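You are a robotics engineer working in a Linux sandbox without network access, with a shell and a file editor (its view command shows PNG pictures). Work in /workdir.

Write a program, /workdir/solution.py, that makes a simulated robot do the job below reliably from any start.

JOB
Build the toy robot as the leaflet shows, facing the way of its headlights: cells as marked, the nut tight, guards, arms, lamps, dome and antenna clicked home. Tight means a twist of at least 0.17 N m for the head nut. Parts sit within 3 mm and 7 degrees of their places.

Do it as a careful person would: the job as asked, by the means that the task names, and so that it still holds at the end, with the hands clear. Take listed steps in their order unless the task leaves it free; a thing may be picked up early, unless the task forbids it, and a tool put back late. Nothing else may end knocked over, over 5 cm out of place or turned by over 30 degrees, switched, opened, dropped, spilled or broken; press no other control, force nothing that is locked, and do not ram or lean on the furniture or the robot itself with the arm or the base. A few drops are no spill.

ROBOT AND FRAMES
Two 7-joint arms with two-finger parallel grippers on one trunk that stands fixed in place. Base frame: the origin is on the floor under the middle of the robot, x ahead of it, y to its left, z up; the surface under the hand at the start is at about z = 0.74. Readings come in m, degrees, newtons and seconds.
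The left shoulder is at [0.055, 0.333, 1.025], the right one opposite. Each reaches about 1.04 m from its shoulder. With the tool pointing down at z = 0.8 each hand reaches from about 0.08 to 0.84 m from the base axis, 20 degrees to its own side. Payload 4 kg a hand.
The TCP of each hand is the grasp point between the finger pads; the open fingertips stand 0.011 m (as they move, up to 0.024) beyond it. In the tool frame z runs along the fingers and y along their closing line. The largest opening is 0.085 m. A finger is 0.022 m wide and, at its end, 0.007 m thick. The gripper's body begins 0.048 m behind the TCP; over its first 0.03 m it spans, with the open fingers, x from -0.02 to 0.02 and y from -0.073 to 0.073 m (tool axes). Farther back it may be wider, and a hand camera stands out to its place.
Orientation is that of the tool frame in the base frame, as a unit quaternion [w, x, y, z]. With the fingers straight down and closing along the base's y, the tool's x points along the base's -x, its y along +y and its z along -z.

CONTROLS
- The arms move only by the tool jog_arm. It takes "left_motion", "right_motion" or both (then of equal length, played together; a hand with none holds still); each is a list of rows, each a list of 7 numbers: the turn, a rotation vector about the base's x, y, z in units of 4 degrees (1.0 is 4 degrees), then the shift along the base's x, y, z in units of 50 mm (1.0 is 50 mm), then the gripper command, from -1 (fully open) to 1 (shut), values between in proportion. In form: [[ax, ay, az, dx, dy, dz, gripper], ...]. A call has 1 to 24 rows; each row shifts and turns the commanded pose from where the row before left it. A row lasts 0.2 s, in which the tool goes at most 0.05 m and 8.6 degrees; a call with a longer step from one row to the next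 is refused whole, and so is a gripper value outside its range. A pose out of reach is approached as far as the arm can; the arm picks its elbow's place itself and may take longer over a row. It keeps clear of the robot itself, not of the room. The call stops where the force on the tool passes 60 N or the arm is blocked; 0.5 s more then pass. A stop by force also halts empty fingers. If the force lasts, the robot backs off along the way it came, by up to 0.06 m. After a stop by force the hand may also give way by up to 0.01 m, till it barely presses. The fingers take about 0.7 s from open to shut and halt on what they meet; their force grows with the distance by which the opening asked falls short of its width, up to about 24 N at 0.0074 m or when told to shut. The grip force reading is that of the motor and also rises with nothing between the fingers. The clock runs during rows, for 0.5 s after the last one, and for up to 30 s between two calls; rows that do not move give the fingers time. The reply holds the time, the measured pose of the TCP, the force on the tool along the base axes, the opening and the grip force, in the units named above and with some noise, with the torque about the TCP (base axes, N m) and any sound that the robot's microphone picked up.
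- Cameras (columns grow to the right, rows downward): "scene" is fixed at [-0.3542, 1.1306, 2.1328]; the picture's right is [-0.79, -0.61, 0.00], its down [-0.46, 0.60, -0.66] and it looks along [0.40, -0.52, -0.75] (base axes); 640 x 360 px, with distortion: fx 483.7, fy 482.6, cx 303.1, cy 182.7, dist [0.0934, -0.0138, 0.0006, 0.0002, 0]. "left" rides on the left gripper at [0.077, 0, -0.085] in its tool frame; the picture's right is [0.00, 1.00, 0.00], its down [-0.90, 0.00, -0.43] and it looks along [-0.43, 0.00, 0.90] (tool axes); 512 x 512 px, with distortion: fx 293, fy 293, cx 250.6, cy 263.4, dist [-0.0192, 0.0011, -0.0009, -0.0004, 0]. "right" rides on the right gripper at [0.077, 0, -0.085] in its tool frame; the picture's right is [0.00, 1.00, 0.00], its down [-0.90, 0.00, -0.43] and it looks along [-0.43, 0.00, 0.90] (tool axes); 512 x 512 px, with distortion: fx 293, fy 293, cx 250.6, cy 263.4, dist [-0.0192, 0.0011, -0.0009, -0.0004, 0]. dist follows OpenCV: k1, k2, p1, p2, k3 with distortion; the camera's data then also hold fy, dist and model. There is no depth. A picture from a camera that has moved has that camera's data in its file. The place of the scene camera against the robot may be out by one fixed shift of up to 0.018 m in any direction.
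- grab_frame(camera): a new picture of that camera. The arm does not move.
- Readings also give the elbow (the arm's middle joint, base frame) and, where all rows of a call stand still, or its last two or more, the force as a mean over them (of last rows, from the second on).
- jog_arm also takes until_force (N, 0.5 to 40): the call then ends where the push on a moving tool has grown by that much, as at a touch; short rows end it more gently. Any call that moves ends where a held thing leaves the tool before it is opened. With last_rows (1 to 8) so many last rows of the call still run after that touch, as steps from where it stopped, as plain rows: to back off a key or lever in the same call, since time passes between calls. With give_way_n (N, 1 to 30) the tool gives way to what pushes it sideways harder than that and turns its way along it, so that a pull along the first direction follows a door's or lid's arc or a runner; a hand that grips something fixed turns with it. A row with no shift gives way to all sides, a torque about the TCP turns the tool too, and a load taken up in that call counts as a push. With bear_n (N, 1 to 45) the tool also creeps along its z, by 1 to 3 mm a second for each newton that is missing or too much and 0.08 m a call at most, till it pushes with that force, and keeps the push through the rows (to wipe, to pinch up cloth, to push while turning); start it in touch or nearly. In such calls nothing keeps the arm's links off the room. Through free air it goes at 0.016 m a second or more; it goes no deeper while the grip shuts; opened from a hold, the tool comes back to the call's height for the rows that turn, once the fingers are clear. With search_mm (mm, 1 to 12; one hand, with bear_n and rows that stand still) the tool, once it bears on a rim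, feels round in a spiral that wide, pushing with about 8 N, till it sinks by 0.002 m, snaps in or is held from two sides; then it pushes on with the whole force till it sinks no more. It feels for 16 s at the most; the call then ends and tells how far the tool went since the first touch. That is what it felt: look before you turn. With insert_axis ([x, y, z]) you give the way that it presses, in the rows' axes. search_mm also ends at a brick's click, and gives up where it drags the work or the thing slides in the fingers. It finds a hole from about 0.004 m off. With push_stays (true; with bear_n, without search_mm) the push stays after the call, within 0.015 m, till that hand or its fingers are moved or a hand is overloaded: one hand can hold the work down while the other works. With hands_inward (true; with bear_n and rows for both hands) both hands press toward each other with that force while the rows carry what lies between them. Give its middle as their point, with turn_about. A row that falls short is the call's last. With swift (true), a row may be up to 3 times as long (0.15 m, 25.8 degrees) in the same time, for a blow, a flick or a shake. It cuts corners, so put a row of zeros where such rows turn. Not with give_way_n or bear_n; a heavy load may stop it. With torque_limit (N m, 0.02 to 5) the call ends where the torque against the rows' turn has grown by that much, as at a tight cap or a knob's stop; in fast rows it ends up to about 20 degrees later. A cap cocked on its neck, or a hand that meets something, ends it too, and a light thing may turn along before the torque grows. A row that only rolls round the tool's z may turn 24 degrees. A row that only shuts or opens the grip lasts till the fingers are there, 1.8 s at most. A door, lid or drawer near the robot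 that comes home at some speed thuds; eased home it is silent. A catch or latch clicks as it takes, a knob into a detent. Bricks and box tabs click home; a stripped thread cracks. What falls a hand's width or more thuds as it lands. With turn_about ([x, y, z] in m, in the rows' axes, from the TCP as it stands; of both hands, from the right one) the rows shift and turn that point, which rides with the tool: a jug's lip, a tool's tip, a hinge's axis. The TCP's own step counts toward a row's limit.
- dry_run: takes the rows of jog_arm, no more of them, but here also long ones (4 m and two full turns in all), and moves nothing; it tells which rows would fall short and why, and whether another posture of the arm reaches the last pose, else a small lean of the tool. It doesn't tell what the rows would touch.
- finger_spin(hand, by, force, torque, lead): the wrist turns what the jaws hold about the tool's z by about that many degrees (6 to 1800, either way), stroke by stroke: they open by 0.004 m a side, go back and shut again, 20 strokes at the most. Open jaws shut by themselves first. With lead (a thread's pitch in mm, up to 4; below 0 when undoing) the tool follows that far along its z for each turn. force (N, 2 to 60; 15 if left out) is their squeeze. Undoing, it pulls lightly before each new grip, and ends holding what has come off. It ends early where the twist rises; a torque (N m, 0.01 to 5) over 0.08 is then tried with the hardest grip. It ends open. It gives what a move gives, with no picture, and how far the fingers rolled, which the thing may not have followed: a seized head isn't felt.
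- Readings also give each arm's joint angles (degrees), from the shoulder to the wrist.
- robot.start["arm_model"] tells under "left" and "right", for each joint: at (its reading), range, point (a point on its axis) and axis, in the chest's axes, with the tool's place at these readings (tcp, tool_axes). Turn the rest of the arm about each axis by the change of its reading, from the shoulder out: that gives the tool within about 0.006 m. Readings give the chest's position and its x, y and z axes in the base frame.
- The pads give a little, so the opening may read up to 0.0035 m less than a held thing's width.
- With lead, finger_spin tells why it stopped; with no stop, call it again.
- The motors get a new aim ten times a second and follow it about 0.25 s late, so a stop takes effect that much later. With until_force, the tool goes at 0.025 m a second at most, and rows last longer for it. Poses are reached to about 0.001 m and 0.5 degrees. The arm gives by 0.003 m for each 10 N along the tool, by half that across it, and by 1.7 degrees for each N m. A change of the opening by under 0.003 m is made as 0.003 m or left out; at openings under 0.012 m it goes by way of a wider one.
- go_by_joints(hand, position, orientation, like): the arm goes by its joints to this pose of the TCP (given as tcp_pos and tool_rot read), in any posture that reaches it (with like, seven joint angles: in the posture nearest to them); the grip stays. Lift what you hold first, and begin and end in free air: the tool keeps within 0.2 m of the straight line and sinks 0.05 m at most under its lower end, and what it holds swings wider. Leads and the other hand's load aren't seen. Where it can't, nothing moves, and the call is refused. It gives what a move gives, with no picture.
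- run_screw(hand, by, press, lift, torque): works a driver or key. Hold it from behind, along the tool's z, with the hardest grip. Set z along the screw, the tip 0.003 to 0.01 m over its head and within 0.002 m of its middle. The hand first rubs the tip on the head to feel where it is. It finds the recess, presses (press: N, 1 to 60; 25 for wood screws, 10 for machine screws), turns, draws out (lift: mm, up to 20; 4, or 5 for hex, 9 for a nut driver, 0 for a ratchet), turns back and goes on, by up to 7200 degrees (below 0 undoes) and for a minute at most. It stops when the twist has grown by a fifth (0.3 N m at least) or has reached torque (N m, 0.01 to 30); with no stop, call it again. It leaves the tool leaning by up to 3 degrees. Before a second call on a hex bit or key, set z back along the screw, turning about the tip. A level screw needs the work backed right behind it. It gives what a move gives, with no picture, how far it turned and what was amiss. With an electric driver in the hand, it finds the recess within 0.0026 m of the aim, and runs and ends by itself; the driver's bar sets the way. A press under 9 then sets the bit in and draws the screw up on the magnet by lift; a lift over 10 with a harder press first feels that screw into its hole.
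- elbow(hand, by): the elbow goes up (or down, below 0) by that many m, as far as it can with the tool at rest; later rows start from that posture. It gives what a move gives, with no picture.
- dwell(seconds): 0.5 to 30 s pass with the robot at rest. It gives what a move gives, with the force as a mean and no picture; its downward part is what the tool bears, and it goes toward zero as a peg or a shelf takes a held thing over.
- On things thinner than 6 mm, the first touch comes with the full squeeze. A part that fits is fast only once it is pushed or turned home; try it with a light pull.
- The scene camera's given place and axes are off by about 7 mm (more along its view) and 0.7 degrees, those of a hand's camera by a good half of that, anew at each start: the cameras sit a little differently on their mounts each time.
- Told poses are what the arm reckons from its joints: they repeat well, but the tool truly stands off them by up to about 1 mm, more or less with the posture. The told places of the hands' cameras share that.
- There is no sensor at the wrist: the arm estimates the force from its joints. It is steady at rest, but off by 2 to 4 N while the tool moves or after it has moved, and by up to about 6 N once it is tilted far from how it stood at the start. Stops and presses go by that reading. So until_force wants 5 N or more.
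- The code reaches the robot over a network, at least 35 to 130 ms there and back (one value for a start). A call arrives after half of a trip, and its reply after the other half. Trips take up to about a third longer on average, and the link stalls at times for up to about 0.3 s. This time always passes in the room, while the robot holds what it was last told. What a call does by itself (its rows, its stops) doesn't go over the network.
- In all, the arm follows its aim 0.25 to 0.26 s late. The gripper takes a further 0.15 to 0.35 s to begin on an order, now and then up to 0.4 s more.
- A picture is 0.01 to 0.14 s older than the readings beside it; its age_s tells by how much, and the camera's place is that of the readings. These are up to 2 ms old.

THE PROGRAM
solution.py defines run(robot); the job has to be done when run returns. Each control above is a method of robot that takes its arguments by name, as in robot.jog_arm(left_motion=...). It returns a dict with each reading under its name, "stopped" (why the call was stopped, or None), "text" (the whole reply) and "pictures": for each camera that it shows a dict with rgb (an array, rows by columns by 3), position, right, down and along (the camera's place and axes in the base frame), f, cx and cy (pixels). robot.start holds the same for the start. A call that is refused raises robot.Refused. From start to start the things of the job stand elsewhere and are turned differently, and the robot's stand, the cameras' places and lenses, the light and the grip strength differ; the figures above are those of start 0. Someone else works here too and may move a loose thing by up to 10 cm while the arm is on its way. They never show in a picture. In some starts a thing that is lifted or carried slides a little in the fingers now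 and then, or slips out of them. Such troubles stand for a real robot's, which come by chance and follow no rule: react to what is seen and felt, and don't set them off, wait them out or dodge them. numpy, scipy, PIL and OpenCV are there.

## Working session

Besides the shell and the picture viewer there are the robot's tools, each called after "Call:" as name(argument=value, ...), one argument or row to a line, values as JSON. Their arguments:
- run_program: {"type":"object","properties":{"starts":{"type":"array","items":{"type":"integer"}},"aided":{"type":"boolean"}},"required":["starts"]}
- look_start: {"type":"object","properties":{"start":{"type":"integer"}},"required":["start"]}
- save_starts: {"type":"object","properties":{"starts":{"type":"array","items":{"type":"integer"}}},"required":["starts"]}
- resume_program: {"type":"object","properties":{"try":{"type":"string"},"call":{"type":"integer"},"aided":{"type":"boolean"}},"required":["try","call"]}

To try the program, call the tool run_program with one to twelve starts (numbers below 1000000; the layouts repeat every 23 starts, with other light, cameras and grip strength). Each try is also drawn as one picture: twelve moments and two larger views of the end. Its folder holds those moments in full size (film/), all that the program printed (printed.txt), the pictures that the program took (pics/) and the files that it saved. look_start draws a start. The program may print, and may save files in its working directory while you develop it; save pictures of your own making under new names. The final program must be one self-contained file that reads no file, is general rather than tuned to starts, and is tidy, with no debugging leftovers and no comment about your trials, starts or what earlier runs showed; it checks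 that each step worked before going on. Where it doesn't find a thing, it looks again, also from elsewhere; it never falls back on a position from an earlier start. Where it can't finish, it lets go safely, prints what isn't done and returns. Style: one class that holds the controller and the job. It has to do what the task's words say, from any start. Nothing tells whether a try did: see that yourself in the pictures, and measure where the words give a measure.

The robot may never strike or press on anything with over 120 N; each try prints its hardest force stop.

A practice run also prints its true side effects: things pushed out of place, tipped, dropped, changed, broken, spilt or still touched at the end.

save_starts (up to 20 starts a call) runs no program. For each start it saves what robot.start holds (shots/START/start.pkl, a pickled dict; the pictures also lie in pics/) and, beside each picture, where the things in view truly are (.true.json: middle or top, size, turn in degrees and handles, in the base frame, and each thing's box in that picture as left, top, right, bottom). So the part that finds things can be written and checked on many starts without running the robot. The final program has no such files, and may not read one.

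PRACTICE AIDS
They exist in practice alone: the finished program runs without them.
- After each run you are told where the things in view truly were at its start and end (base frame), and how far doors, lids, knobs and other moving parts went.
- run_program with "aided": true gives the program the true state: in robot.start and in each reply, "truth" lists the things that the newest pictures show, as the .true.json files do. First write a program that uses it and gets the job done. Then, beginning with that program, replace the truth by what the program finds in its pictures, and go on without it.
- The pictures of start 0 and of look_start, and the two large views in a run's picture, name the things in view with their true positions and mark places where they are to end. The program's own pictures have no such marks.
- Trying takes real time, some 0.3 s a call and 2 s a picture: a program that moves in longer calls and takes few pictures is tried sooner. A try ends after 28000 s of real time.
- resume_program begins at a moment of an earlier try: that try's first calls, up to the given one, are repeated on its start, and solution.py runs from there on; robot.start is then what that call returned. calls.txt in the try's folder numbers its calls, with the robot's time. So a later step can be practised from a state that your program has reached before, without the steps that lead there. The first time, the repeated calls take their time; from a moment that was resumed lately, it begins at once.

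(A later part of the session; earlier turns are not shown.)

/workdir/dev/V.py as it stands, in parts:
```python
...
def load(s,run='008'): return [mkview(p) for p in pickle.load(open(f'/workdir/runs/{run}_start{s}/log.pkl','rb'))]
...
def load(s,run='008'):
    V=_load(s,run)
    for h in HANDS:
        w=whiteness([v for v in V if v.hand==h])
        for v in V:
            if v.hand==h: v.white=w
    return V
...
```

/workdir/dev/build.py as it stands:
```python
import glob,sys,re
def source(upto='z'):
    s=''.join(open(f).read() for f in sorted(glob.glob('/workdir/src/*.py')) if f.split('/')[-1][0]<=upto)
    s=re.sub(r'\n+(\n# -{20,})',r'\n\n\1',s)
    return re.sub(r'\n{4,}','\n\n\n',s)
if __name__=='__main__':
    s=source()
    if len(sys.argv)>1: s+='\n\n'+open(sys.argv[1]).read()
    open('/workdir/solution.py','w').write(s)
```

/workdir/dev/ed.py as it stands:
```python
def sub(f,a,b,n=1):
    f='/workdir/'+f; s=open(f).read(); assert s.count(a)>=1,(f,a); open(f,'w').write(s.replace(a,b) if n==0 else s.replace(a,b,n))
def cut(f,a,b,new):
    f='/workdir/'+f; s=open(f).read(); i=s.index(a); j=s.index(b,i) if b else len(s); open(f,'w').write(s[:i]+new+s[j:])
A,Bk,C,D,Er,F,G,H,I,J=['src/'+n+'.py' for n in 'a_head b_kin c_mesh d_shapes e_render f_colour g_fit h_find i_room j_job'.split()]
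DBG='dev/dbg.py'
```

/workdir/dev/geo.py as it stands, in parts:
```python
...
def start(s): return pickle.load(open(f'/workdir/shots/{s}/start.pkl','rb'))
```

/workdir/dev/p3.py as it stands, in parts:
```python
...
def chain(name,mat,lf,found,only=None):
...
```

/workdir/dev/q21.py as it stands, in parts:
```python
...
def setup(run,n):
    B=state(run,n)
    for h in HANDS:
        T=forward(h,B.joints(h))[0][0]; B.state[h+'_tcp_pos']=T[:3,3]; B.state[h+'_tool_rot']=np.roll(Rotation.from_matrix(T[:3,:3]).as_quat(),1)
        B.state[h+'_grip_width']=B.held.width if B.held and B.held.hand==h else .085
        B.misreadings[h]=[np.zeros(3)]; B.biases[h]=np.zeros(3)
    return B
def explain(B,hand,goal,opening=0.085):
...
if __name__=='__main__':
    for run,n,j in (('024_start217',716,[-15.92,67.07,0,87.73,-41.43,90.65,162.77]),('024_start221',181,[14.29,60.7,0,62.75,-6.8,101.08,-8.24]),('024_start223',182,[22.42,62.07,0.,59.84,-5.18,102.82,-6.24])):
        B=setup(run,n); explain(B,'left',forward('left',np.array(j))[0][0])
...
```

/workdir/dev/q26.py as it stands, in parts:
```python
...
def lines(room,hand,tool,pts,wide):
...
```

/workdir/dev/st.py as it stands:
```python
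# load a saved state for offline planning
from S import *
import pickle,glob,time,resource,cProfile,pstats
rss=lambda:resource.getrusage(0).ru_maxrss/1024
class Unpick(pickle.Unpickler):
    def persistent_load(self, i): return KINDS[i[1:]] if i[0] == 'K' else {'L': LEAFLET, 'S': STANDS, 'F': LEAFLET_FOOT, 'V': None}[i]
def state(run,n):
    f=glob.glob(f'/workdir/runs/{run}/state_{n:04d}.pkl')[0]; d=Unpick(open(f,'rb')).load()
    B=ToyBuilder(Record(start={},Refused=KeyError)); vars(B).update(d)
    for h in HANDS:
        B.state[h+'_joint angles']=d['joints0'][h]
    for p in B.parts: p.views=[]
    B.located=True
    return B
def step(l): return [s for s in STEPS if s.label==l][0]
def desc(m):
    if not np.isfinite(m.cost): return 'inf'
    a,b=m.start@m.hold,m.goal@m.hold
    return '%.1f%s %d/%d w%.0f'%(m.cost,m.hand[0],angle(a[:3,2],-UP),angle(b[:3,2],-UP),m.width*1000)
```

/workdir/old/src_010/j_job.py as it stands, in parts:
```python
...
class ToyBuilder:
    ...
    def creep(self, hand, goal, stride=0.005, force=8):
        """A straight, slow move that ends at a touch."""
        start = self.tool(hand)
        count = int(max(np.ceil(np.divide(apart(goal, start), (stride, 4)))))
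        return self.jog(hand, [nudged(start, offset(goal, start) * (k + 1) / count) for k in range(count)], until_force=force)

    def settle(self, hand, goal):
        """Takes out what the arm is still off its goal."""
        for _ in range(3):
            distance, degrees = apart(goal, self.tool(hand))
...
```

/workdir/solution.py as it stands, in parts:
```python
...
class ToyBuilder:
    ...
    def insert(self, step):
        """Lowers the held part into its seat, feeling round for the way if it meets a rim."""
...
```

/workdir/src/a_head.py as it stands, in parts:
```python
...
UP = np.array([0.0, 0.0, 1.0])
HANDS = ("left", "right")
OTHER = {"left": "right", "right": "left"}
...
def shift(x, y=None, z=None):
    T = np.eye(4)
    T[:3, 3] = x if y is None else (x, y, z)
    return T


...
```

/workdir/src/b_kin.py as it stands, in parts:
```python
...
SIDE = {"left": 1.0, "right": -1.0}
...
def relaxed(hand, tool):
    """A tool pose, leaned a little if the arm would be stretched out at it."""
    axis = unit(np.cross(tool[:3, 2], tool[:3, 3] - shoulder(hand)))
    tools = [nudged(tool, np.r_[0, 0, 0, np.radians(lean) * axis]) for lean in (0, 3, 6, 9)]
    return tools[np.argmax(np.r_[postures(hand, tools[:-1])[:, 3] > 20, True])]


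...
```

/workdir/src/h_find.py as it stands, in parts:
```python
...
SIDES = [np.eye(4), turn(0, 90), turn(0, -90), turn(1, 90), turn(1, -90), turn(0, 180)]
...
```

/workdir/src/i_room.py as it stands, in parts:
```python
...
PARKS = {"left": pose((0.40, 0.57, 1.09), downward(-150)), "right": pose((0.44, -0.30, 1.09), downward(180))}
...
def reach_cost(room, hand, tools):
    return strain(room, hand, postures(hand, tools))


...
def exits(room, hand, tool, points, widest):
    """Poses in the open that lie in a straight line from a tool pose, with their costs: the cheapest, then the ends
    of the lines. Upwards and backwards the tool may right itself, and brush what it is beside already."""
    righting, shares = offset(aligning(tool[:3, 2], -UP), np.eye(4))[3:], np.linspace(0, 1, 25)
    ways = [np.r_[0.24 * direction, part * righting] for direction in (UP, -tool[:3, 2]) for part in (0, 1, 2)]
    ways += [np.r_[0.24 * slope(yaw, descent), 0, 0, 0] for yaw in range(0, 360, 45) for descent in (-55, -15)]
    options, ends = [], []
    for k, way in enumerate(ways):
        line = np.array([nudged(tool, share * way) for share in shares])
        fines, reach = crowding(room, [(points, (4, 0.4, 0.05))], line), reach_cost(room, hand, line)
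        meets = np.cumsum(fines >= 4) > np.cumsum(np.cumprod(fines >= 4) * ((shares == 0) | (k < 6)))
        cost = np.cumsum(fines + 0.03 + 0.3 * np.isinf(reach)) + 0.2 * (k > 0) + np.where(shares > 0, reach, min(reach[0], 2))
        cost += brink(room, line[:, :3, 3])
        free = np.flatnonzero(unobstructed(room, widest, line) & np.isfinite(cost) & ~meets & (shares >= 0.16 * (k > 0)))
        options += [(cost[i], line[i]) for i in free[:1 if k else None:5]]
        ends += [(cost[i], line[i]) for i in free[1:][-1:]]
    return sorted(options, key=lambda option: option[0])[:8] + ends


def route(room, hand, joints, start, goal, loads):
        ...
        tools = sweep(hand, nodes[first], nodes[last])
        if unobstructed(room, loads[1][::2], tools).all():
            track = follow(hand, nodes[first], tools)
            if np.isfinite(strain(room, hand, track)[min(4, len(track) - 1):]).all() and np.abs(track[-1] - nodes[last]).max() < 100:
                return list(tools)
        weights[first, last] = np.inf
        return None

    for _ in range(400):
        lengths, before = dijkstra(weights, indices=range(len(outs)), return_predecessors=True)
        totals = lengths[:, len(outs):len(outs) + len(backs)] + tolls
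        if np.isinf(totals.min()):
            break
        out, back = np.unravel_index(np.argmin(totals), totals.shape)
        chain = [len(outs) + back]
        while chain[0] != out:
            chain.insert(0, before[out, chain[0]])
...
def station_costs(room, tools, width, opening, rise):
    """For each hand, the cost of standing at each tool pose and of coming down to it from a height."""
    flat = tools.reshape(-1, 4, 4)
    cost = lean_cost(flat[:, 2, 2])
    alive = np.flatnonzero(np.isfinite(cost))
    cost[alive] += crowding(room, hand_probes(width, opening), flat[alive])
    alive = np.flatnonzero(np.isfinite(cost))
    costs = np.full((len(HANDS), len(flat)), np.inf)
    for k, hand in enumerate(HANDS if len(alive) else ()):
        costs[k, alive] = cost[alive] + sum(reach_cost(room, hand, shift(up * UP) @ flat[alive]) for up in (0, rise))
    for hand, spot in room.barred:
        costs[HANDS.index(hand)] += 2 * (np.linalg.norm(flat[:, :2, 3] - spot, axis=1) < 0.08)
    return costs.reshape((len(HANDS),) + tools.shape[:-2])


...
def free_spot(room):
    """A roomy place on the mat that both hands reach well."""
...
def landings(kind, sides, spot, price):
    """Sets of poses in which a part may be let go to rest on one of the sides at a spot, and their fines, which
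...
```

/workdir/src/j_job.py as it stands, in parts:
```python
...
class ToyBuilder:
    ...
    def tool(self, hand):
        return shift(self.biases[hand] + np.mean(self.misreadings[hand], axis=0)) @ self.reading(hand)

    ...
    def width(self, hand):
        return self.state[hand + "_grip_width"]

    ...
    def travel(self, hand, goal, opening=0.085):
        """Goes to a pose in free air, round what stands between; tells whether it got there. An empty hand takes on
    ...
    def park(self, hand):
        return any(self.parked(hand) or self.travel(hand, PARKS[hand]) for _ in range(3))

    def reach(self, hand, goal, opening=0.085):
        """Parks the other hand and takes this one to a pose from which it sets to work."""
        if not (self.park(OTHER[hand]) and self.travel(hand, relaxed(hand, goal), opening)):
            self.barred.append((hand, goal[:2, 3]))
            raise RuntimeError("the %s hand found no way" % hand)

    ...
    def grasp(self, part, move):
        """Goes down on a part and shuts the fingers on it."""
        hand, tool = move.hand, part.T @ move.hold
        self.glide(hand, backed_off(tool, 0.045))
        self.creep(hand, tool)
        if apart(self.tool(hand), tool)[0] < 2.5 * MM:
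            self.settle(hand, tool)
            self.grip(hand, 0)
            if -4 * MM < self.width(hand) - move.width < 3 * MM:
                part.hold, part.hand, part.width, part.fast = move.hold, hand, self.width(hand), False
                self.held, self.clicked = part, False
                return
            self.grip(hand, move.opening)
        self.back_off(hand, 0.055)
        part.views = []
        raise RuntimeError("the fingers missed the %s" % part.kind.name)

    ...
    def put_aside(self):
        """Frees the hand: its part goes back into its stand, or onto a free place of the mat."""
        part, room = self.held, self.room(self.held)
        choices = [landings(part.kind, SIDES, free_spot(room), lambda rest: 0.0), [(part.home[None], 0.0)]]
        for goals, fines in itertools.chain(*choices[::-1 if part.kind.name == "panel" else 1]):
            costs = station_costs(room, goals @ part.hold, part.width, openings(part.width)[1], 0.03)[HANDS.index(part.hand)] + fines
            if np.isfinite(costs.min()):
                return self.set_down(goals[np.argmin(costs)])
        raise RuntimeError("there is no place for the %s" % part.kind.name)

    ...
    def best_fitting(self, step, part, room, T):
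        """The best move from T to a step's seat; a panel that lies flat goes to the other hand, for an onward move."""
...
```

```bash
cd /workdir/dev; cat > q27.py <<'EOF'
from q24 import *
rows=[]
for seed in (1,2):
    PP=pickle.load(open('probs_%d.pkl'%seed,'rb'))[:450]; old=pickle.load(open('res_old_%d.pkl'%seed,'rb'))
    for i,P in enumerate(PP):
        m=P['move']; y=(m.start@m.hold)[1,3]
        rows.append((m.hand,P['rank'],y,any(old[i,t][0] not in('ok','nan') and not (t=='carry' and old[i,t][0]=='noback') for t in('in','carry'))))
for h in HANDS:
    for lo in np.arange(-.45,.6,.05):
        r=[x for x in rows if x[0]==h and lo<=x[2]<lo+.05]
        if r: print(h,'%.2f'%lo,len(r),'best',sum(x[1]==0 for x in r),'fail',sum(x[3] for x in r))
EOF
./py q27.py
```

```text
left -0.45 4 best 0 fail 4
left -0.40 10 best 2 fail 8
left -0.35 10 best 0 fail 1
left -0.30 13 best 3 fail 1
left -0.25 28 best 7 fail 0
left -0.20 35 best 18 fail 0
left -0.15 31 best 21 fail 0
left -0.10 38 best 20 fail 0
left -0.05 24 best 18 fail 0
left -0.00 22 best 14 fail 0
left 0.05 22 best 16 fail 0
left 0.10 17 best 10 fail 0
left 0.15 31 best 11 fail 0
left 0.20 20 best 10 fail 0
left 0.25 31 best 24 fail 0
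left 0.30 27 best 25 fail 0
left 0.35 34 best 30 fail 0
left 0.40 32 best 27 fail 0
left 0.45 23 best 22 fail 0
left 0.50 11 best 11 fail 0
left 0.55 6 best 6 fail 0
right -0.45 12 best 12 fail 0
right -0.40 15 best 14 fail 0
right -0.35 18 best 18 fail 0
right -0.30 24 best 22 fail 0
right -0.25 46 best 39 fail 0
right -0.20 35 best 22 fail 0
right -0.15 34 best 13 fail 0
right -0.10 33 best 17 fail 0
right -0.05 25 best 9 fail 0
right -0.00 20 best 7 fail 0
right 0.05 20 best 7 fail 0
right 0.10 22 best 11 fail 0
right 0.15 26 best 20 fail 0
right 0.20 14 best 12 fail 0
right 0.25 21 best 8 fail 0
right 0.30 21 best 5 fail 0
right 0.35 18 best 4 fail 0
right 0.40 10 best 4 fail 0
right 0.45 13 best 1 fail 0
right 0.50 2 best 0 fail 0
```

```bash
cd /workdir/dev; cat > e2.py <<'EOF'
from ed import *
sub(I,'''        costs[k, alive] = cost[alive] + sum(reach_cost(room, hand, shift(up * UP) @ flat[alive]) for up in (0, rise))
''','''        under_other = SIDE[hand] * (flat[alive, 1, 3] - PARKS[OTHER[hand]][1, 3]) < 0.05
        costs[k, alive] = cost[alive] + 2 * under_other + sum(reach_cost(room, hand, shift(up * UP) @ flat[alive]) for up in (0, rise))
''')
sub(J,'''        """Parks the other hand and takes this one to a pose from which it sets to work."""
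        if not (self.park(OTHER[hand]) and self.travel(hand, relaxed(hand, goal), opening)):
            self.barred.append((hand, goal[:2, 3]))
''','''        """Parks the other hand and takes this one to a pose from which it sets to work. Where there is no way, later
        plans avoid that goal, and the place from which a part was to be carried."""
        ends = [goal, self.tool(hand)] if self.held else [goal]
        if not (self.park(OTHER[hand]) and self.travel(hand, relaxed(hand, goal), opening)):
            self.barred += [(hand, end[:2, 3]) for end in ends]
''')
sub(J,'''        """Frees the hand: its part goes back into its stand, or onto a free place of the mat."""
        part, room = self.held, self.room(self.held)
        choices = [landings(part.kind, SIDES, free_spot(room), lambda rest: 0.0), [(part.home[None], 0.0)]]
        for goals, fines in itertools.chain(*choices[::-1 if part.kind.name == "panel" else 1]):
''','''        """Frees the hand: its part goes onto a free place of the mat, or back to where it came from; if one way
        fails, the other is tried next."""
        part, room = self.held, self.room(self.held)
        choices = [landings(part.kind, SIDES, free_spot(room), lambda rest: 0.0), [(part.home[None], 0.0)]]
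        homeward, part.homeward = part.homeward, not part.homeward
        for goals, fines in itertools.chain(*choices[::-1 if homeward else 1]):
''')
sub(J,'''                part.hold, part.hand, part.width, part.fast = move.hold, hand, self.width(hand), False
''','''                part.hold, part.hand, part.width = move.hold, hand, self.width(hand)
                part.fast, part.homeward = False, part.kind.name == "panel"
''')
EOF
python e2.py; grep -n "home\b" ../src/j_job.py | grep -v found
```

```text
33:        self.parts = [Record(kind=kind, T=None, last=None, home=None, plain=False, shunned=[], views=[], fast=False)
273:        spots = [home[:3, 3] for home in stand_of(part.kind, self.mat)] if part.last is None else [part.last]
435:        if part.home is None or part.kind.name not in HOMES:
436:            part.home = part.T
468:        choices = [landings(part.kind, SIDES, free_spot(room), lambda rest: 0.0), [(part.home[None], 0.0)]]
628:        """Presses on a part with the shut fingers till it clicks, or has slid home; gives a list with a view of it."""
696:        """One go at a step, from whatever the last one left; tells whether its part is now seen to be home."""
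```

```bash
cd /workdir/dev; cat > e3.py <<'EOF'
from ed import *
sub(J,'''        ends = [goal, self.tool(hand)] if self.held else [goal]
        if not (self.park(OTHER[hand]) and self.travel(hand, relaxed(hand, goal), opening)):
            self.barred += [(hand, end[:2, 3]) for end in ends]
''','''        start = self.tool(hand)
        if not (self.park(OTHER[hand]) and self.travel(hand, relaxed(hand, goal), opening)):
            self.barred.append((hand, goal[:2, 3]))
            if self.held:
                self.barred.append((hand, start[:2, 3]))
                self.held.strandings += 1
''')
sub(J,'''        """Frees the hand: its part goes onto a free place of the mat, or back to where it came from; if one way
        fails, the other is tried next."""''','''        """Frees the hand: its part goes onto a free place of the mat, or back to where it came from; these take
        turns while the hand finds no way."""''')
sub(J,'''        homeward, part.homeward = part.homeward, not part.homeward
''','''        homeward = part.strandings % 2 if part.strandings else part.kind.name == "panel"
''')
sub(J,'''                part.hold, part.hand, part.width = move.hold, hand, self.width(hand)
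                part.fast, part.homeward = False, part.kind.name == "panel"
''','''                part.hold, part.hand, part.width, part.fast, part.strandings = move.hold, hand, self.width(hand), False, 0
''')
EOF
python e3.py; cat > q28.py <<'EOF'
# offline replay of the stranded lamp: put_aside choices and the next plans
from q21 import *
B=setup('024_start217',716); part=B.held; part.strandings=1; s=step(B.cur); hand=part.hand
print(B.cur,B.barred,part.home[:3,3],B.tool(hand)[:3,3])
B.barred=B.barred[:1]+[(hand,B.tool(hand)[:2,3])]
goals=[]; B.set_down=lambda g:goals.append(g)
B.put_aside(); g=goals[0]; print('goal',g[:3,3])
explain(B,hand,relaxed(hand,shift(0.03*UP)@g@part.hold))
part.T=g; B.held=None
t=time.time(); m=B.best_fitting(s,part,B.room(part),part.T); print('next',desc(m),time.time()-t)
B.barred=[]; part.shunned=[]; m=B.best_fitting(s,part,B.room(part),part.T); print('fresh',desc(m))
EOF
./py q28.py | grep -v "^   "; (timeout 500 ./py q24.py 1 250 new & timeout 500 ./py q24.py 2 250 new; wait); ./py -c "
import pickle,numpy as np
for s in (1,2):
    a,b=[pickle.load(open('res_%s_%d.pkl'%(k,s),'rb')) for k in ('old','new')]
    print([(k,a[k][0],b[k][0]) for k in b if a[k][0]!=b[k][0]], np.mean([a[k][2] for k in b]),np.mean([b[k][2] for k in b]),sum(a[k][2]!=b[k][2] for k in b),len(b))
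"
```

```text
green lamp [('left', array([0.4145, 0.2169])), ('left', array([0.4145, 0.2169])), ('left', array([0.4145, 0.2169])), ('left', array([0.4145, 0.2169])), ('left', array([0.4145, 0.2169])), ('left', array([0.4145, 0.2169])), ('left', array([0.4145, 0.2169])), ('left', array([0.4145, 0.2169])), ('left', array([0.4145, 0.2169])), ('left', array([0.4145, 0.2169])), ('left', array([0.4145, 0.2169]))] [ 0.2414 -0.315   0.7552] [ 0.2574 -0.3116  0.8012]
goal [ 0.2414 -0.315   0.7552]
joints [ 71.4  63.5  -4.1  45.7   3.8  71.2 -83.4] posture [[ 72.7666  63.3358   0.      45.8136  -0.073   71.1534 -81.6655]] start [ 0.2574 -0.3116  0.8012] goal [ 0.2572 -0.3126  0.8062] [[ 72.8508  62.8884   0.      45.8734   0.0324  71.2334 -81.3592]]
other [31.2 10.3 33.1 88.4 -5.6 83.2  2. ]
outs
backs
route [7, 1, 8] 0.2s
next inf 0.24625754356384277
fresh inf
0 [(('carry', 'ok'), 154), (('in', 'ok'), 154), (('out', 'nan'), 1), (('out', 'ok'), 153)]
1 [(('carry', 'between'), 4), (('carry', 'noback'), 3), (('carry', 'ok'), 89), (('in', 'between'), 2), (('in', 'noback'), 3), (('in', 'ok'), 91), (('out', 'nan'), 1), (('out', 'ok'), 95)]
time 218.39571404457092 mean 0.25 max 2.9 rows 26.2
0 [(('carry', 'between'), 1), (('carry', 'ok'), 148), (('in', 'between'), 1), (('in', 'ok'), 148), (('out', 'ok'), 149)]
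1 [(('carry', 'between'), 1), (('carry', 'noback'), 2), (('carry', 'ok'), 98), (('in', 'between'), 1), (('in', 'ok'), 100), (('out', 'ok'), 101)]
time 223.25141072273254 mean 0.25 max 3.0 rows 26.9
[] 25.505333333333333 25.71066666666667 69 750
[((102, 'carry'), 'ok', 'between'), ((219, 'carry'), 'ok', 'between'), ((223, 'in'), 'ok', 'between')] 26.632 26.708 79 750
```

```bash
cd /workdir/dev; cat > e4.py <<'EOF'
from ed import *
sub(I,'''with their costs: the cheapest, then the ends
    of the lines. Upwards''','''with their costs: the cheapest, then the
    highest. Upwards''')
sub(I,"[:8] + ends\n","[:8] + sorted(ends, key=lambda end: -end[1][2, 3])[:4]\n")
sub(I,"for _ in range(400):","for _ in range(1200):")
EOF
python e4.py; sed -n '/^def exits/,/^def hidden/p' ../src/i_room.py; ./py q21.py | grep route;  (timeout 500 ./py q24.py 1 450 new & timeout 500 ./py q24.py 2 450 new; wait); ./py -c "
import pickle,numpy as np
for s in (1,2):
    a,b=[pickle.load(open('res_%s_%d.pkl'%(k,s),'rb')) for k in ('old','new')]
    print([(k,a[k][0],b[k][0]) for k in b if a[k][0]!=b[k][0]], np.mean([a[k][2] for k in b]),np.mean([b[k][2] for k in b]),sum(a[k][2]!=b[k][2] for k in b),len(b))
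"
```

```text
def exits(room, hand, tool, points, widest):
    """Poses in the open that lie in a straight line from a tool pose, with their costs: the cheapest, then the
    highest. Upwards and backwards the tool may right itself, and brush what it is beside already."""
    righting, shares = offset(aligning(tool[:3, 2], -UP), np.eye(4))[3:], np.linspace(0, 1, 25)
    ways = [np.r_[0.24 * direction, part * righting] for direction in (UP, -tool[:3, 2]) for part in (0, 1, 2)]
    ways += [np.r_[0.24 * slope(yaw, descent), 0, 0, 0] for yaw in range(0, 360, 45) for descent in (-55, -15)]
    options, ends = [], []
    for k, way in enumerate(ways):
        line = np.array([nudged(tool, share * way) for share in shares])
        fines, reach = crowding(room, [(points, (4, 0.4, 0.05))], line), reach_cost(room, hand, line)
        meets = np.cumsum(fines >= 4) > np.cumsum(np.cumprod(fines >= 4) * ((shares == 0) | (k < 6)))
        cost = np.cumsum(fines + 0.03 + 0.3 * np.isinf(reach)) + 0.2 * (k > 0) + np.where(shares > 0, reach, min(reach[0], 2))
        cost += brink(room, line[:, :3, 3])
        free = np.flatnonzero(unobstructed(room, widest, line) & np.isfinite(cost) & ~meets & (shares >= 0.16 * (k > 0)))
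        options += [(cost[i], line[i]) for i in free[:1 if k else None:5]]
        ends += [(cost[i], line[i]) for i in free[1:][-1:]]
    return sorted(options, key=lambda option: option[0])[:8] + sorted(ends, key=lambda end: -end[1][2, 3])[:4]


def route(room, hand, joints, start, goal, loads):
    """Legs of tool poses: out into the open, across, and in to the goal; None if there is no way. The loads are
    the points that ride with the tool on these three stretches."""
    outs, backs = exits(room, hand, start, *loads[:2]), exits(room, hand, goal, loads[2], loads[1])
    if not outs or not backs:
        return None
    vias = postures(hand, VIAS)
    vias[:, 6] = (joints[6] + postures(hand, goal)[0, 6]) / 2
    vias = vias[np.isfinite(strain(room, hand, vias))]
    nodes = np.nan_to_num(np.r_[[follow(hand, joints, between(start, tool, 0.03))[-1] for _, tool in outs],
                                postures(hand, [tool for _, tool in backs]), vias[unobstructed(room, loads[1], forward(hand, vias)[0])]])
    places = forward(hand, nodes)[0][:, :3, 3]
    weights = cdist(places, places) + cdist(nodes, nodes, "chebyshev") / 300 + 0.2 + 0.5 * brink(room, places)
    tolls = np.add.outer([cost for cost, _ in outs], [cost for cost, _ in backs])

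    @functools.cache
    def leg(first, last):
        tools = sweep(hand, nodes[first], nodes[last])
        if unobstructed(room, loads[1][::2], tools).all():
            track = follow(hand, nodes[first], tools)
            if np.isfinite(strain(room, hand, track)[min(4, len(track) - 1):]).all() and np.abs(track[-1] - nodes[last]).max() < 100:
                return list(tools)
        weights[first, last] = np.inf
        return None

    for _ in range(1200):
        lengths, before = dijkstra(weights, indices=range(len(outs)), return_predecessors=True)
        totals = lengths[:, len(outs):len(outs) + len(backs)] + tolls
        if np.isinf(totals.min()):
            break
        out, back = np.unravel_index(np.argmin(totals), totals.shape)
        chain = [len(outs) + back]
        while chain[0] != out:
            chain.insert(0, before[out, chain[0]])
        legs = [leg(first, last) for first, last in zip(chain, chain[1:])]
        if all(legs):
            return [between(start, outs[out][1], 0.014), *legs, between(backs[back][1], goal, 0.012)]
    return None


def hidden(room, tools, points):
route [20, 21, 23] 1.6s
route None 0.1s
route None 0.1s
route [1, 27, 9, 1] 0.3s
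0 [(('carry', 'noback'), 1), (('carry', 'ok'), 264), (('in', 'ok'), 265), (('out', 'ok'), 265)]
1 [(('carry', 'between'), 1), (('carry', 'noback'), 3), (('carry', 'ok'), 181), (('in', 'between'), 1), (('in', 'noback'), 1), (('in', 'ok'), 183), (('out', 'nan'), 2), (('out', 'ok'), 183)]
time 393.1900131702423 mean 0.24 max 3.7 rows 27.0
0 [(('carry', 'noback'), 1), (('carry', 'ok'), 276), (('in', 'between'), 1), (('in', 'ok'), 276), (('out', 'nan'), 2), (('out', 'ok'), 275)]
1 [(('carry', 'between'), 3), (('carry', 'noback'), 4), (('carry', 'ok'), 166), (('in', 'between'), 7), (('in', 'noback'), 4), (('in', 'ok'), 162), (('out', 'nan'), 1), (('out', 'ok'), 172)]
time 418.7011389732361 mean 0.26 max 4.6 rows 26.3
[((65, 'carry'), 'between', 'ok'), ((272, 'carry'), 'between', 'ok')] 25.766666666666666 25.89925925925926 65 1350
[] 26.754074074074072 26.842222222222222 63 1350
```

```bash
cd /workdir/dev; python build.py; python lint.py | tail -8; cp -r ../src ../old/src_025; cp ../solution.py ../old/solution_025.py; wc ../solution.py; grep -c "^class " ../solution.py; awk 'length>135' ../solution.py | wc -l; awk '{print length}' ../solution.py | sort -n | tail -3; python -c "import sys; sys.path.insert(0,'/workdir'); import solution; print(solution.run)"
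```

```text
unused local rest in lambda
unused local view in hand_over
unused globals ['kind_of', 'run']
classes ['ToyBuilder']
unused method __init__
fields never read []
self attrs never set []
longest line 145 lines 2426
  2426  16936 131192 ../solution.py
1
8
139
141
145
<function run at 0x7f406e042a20>
```

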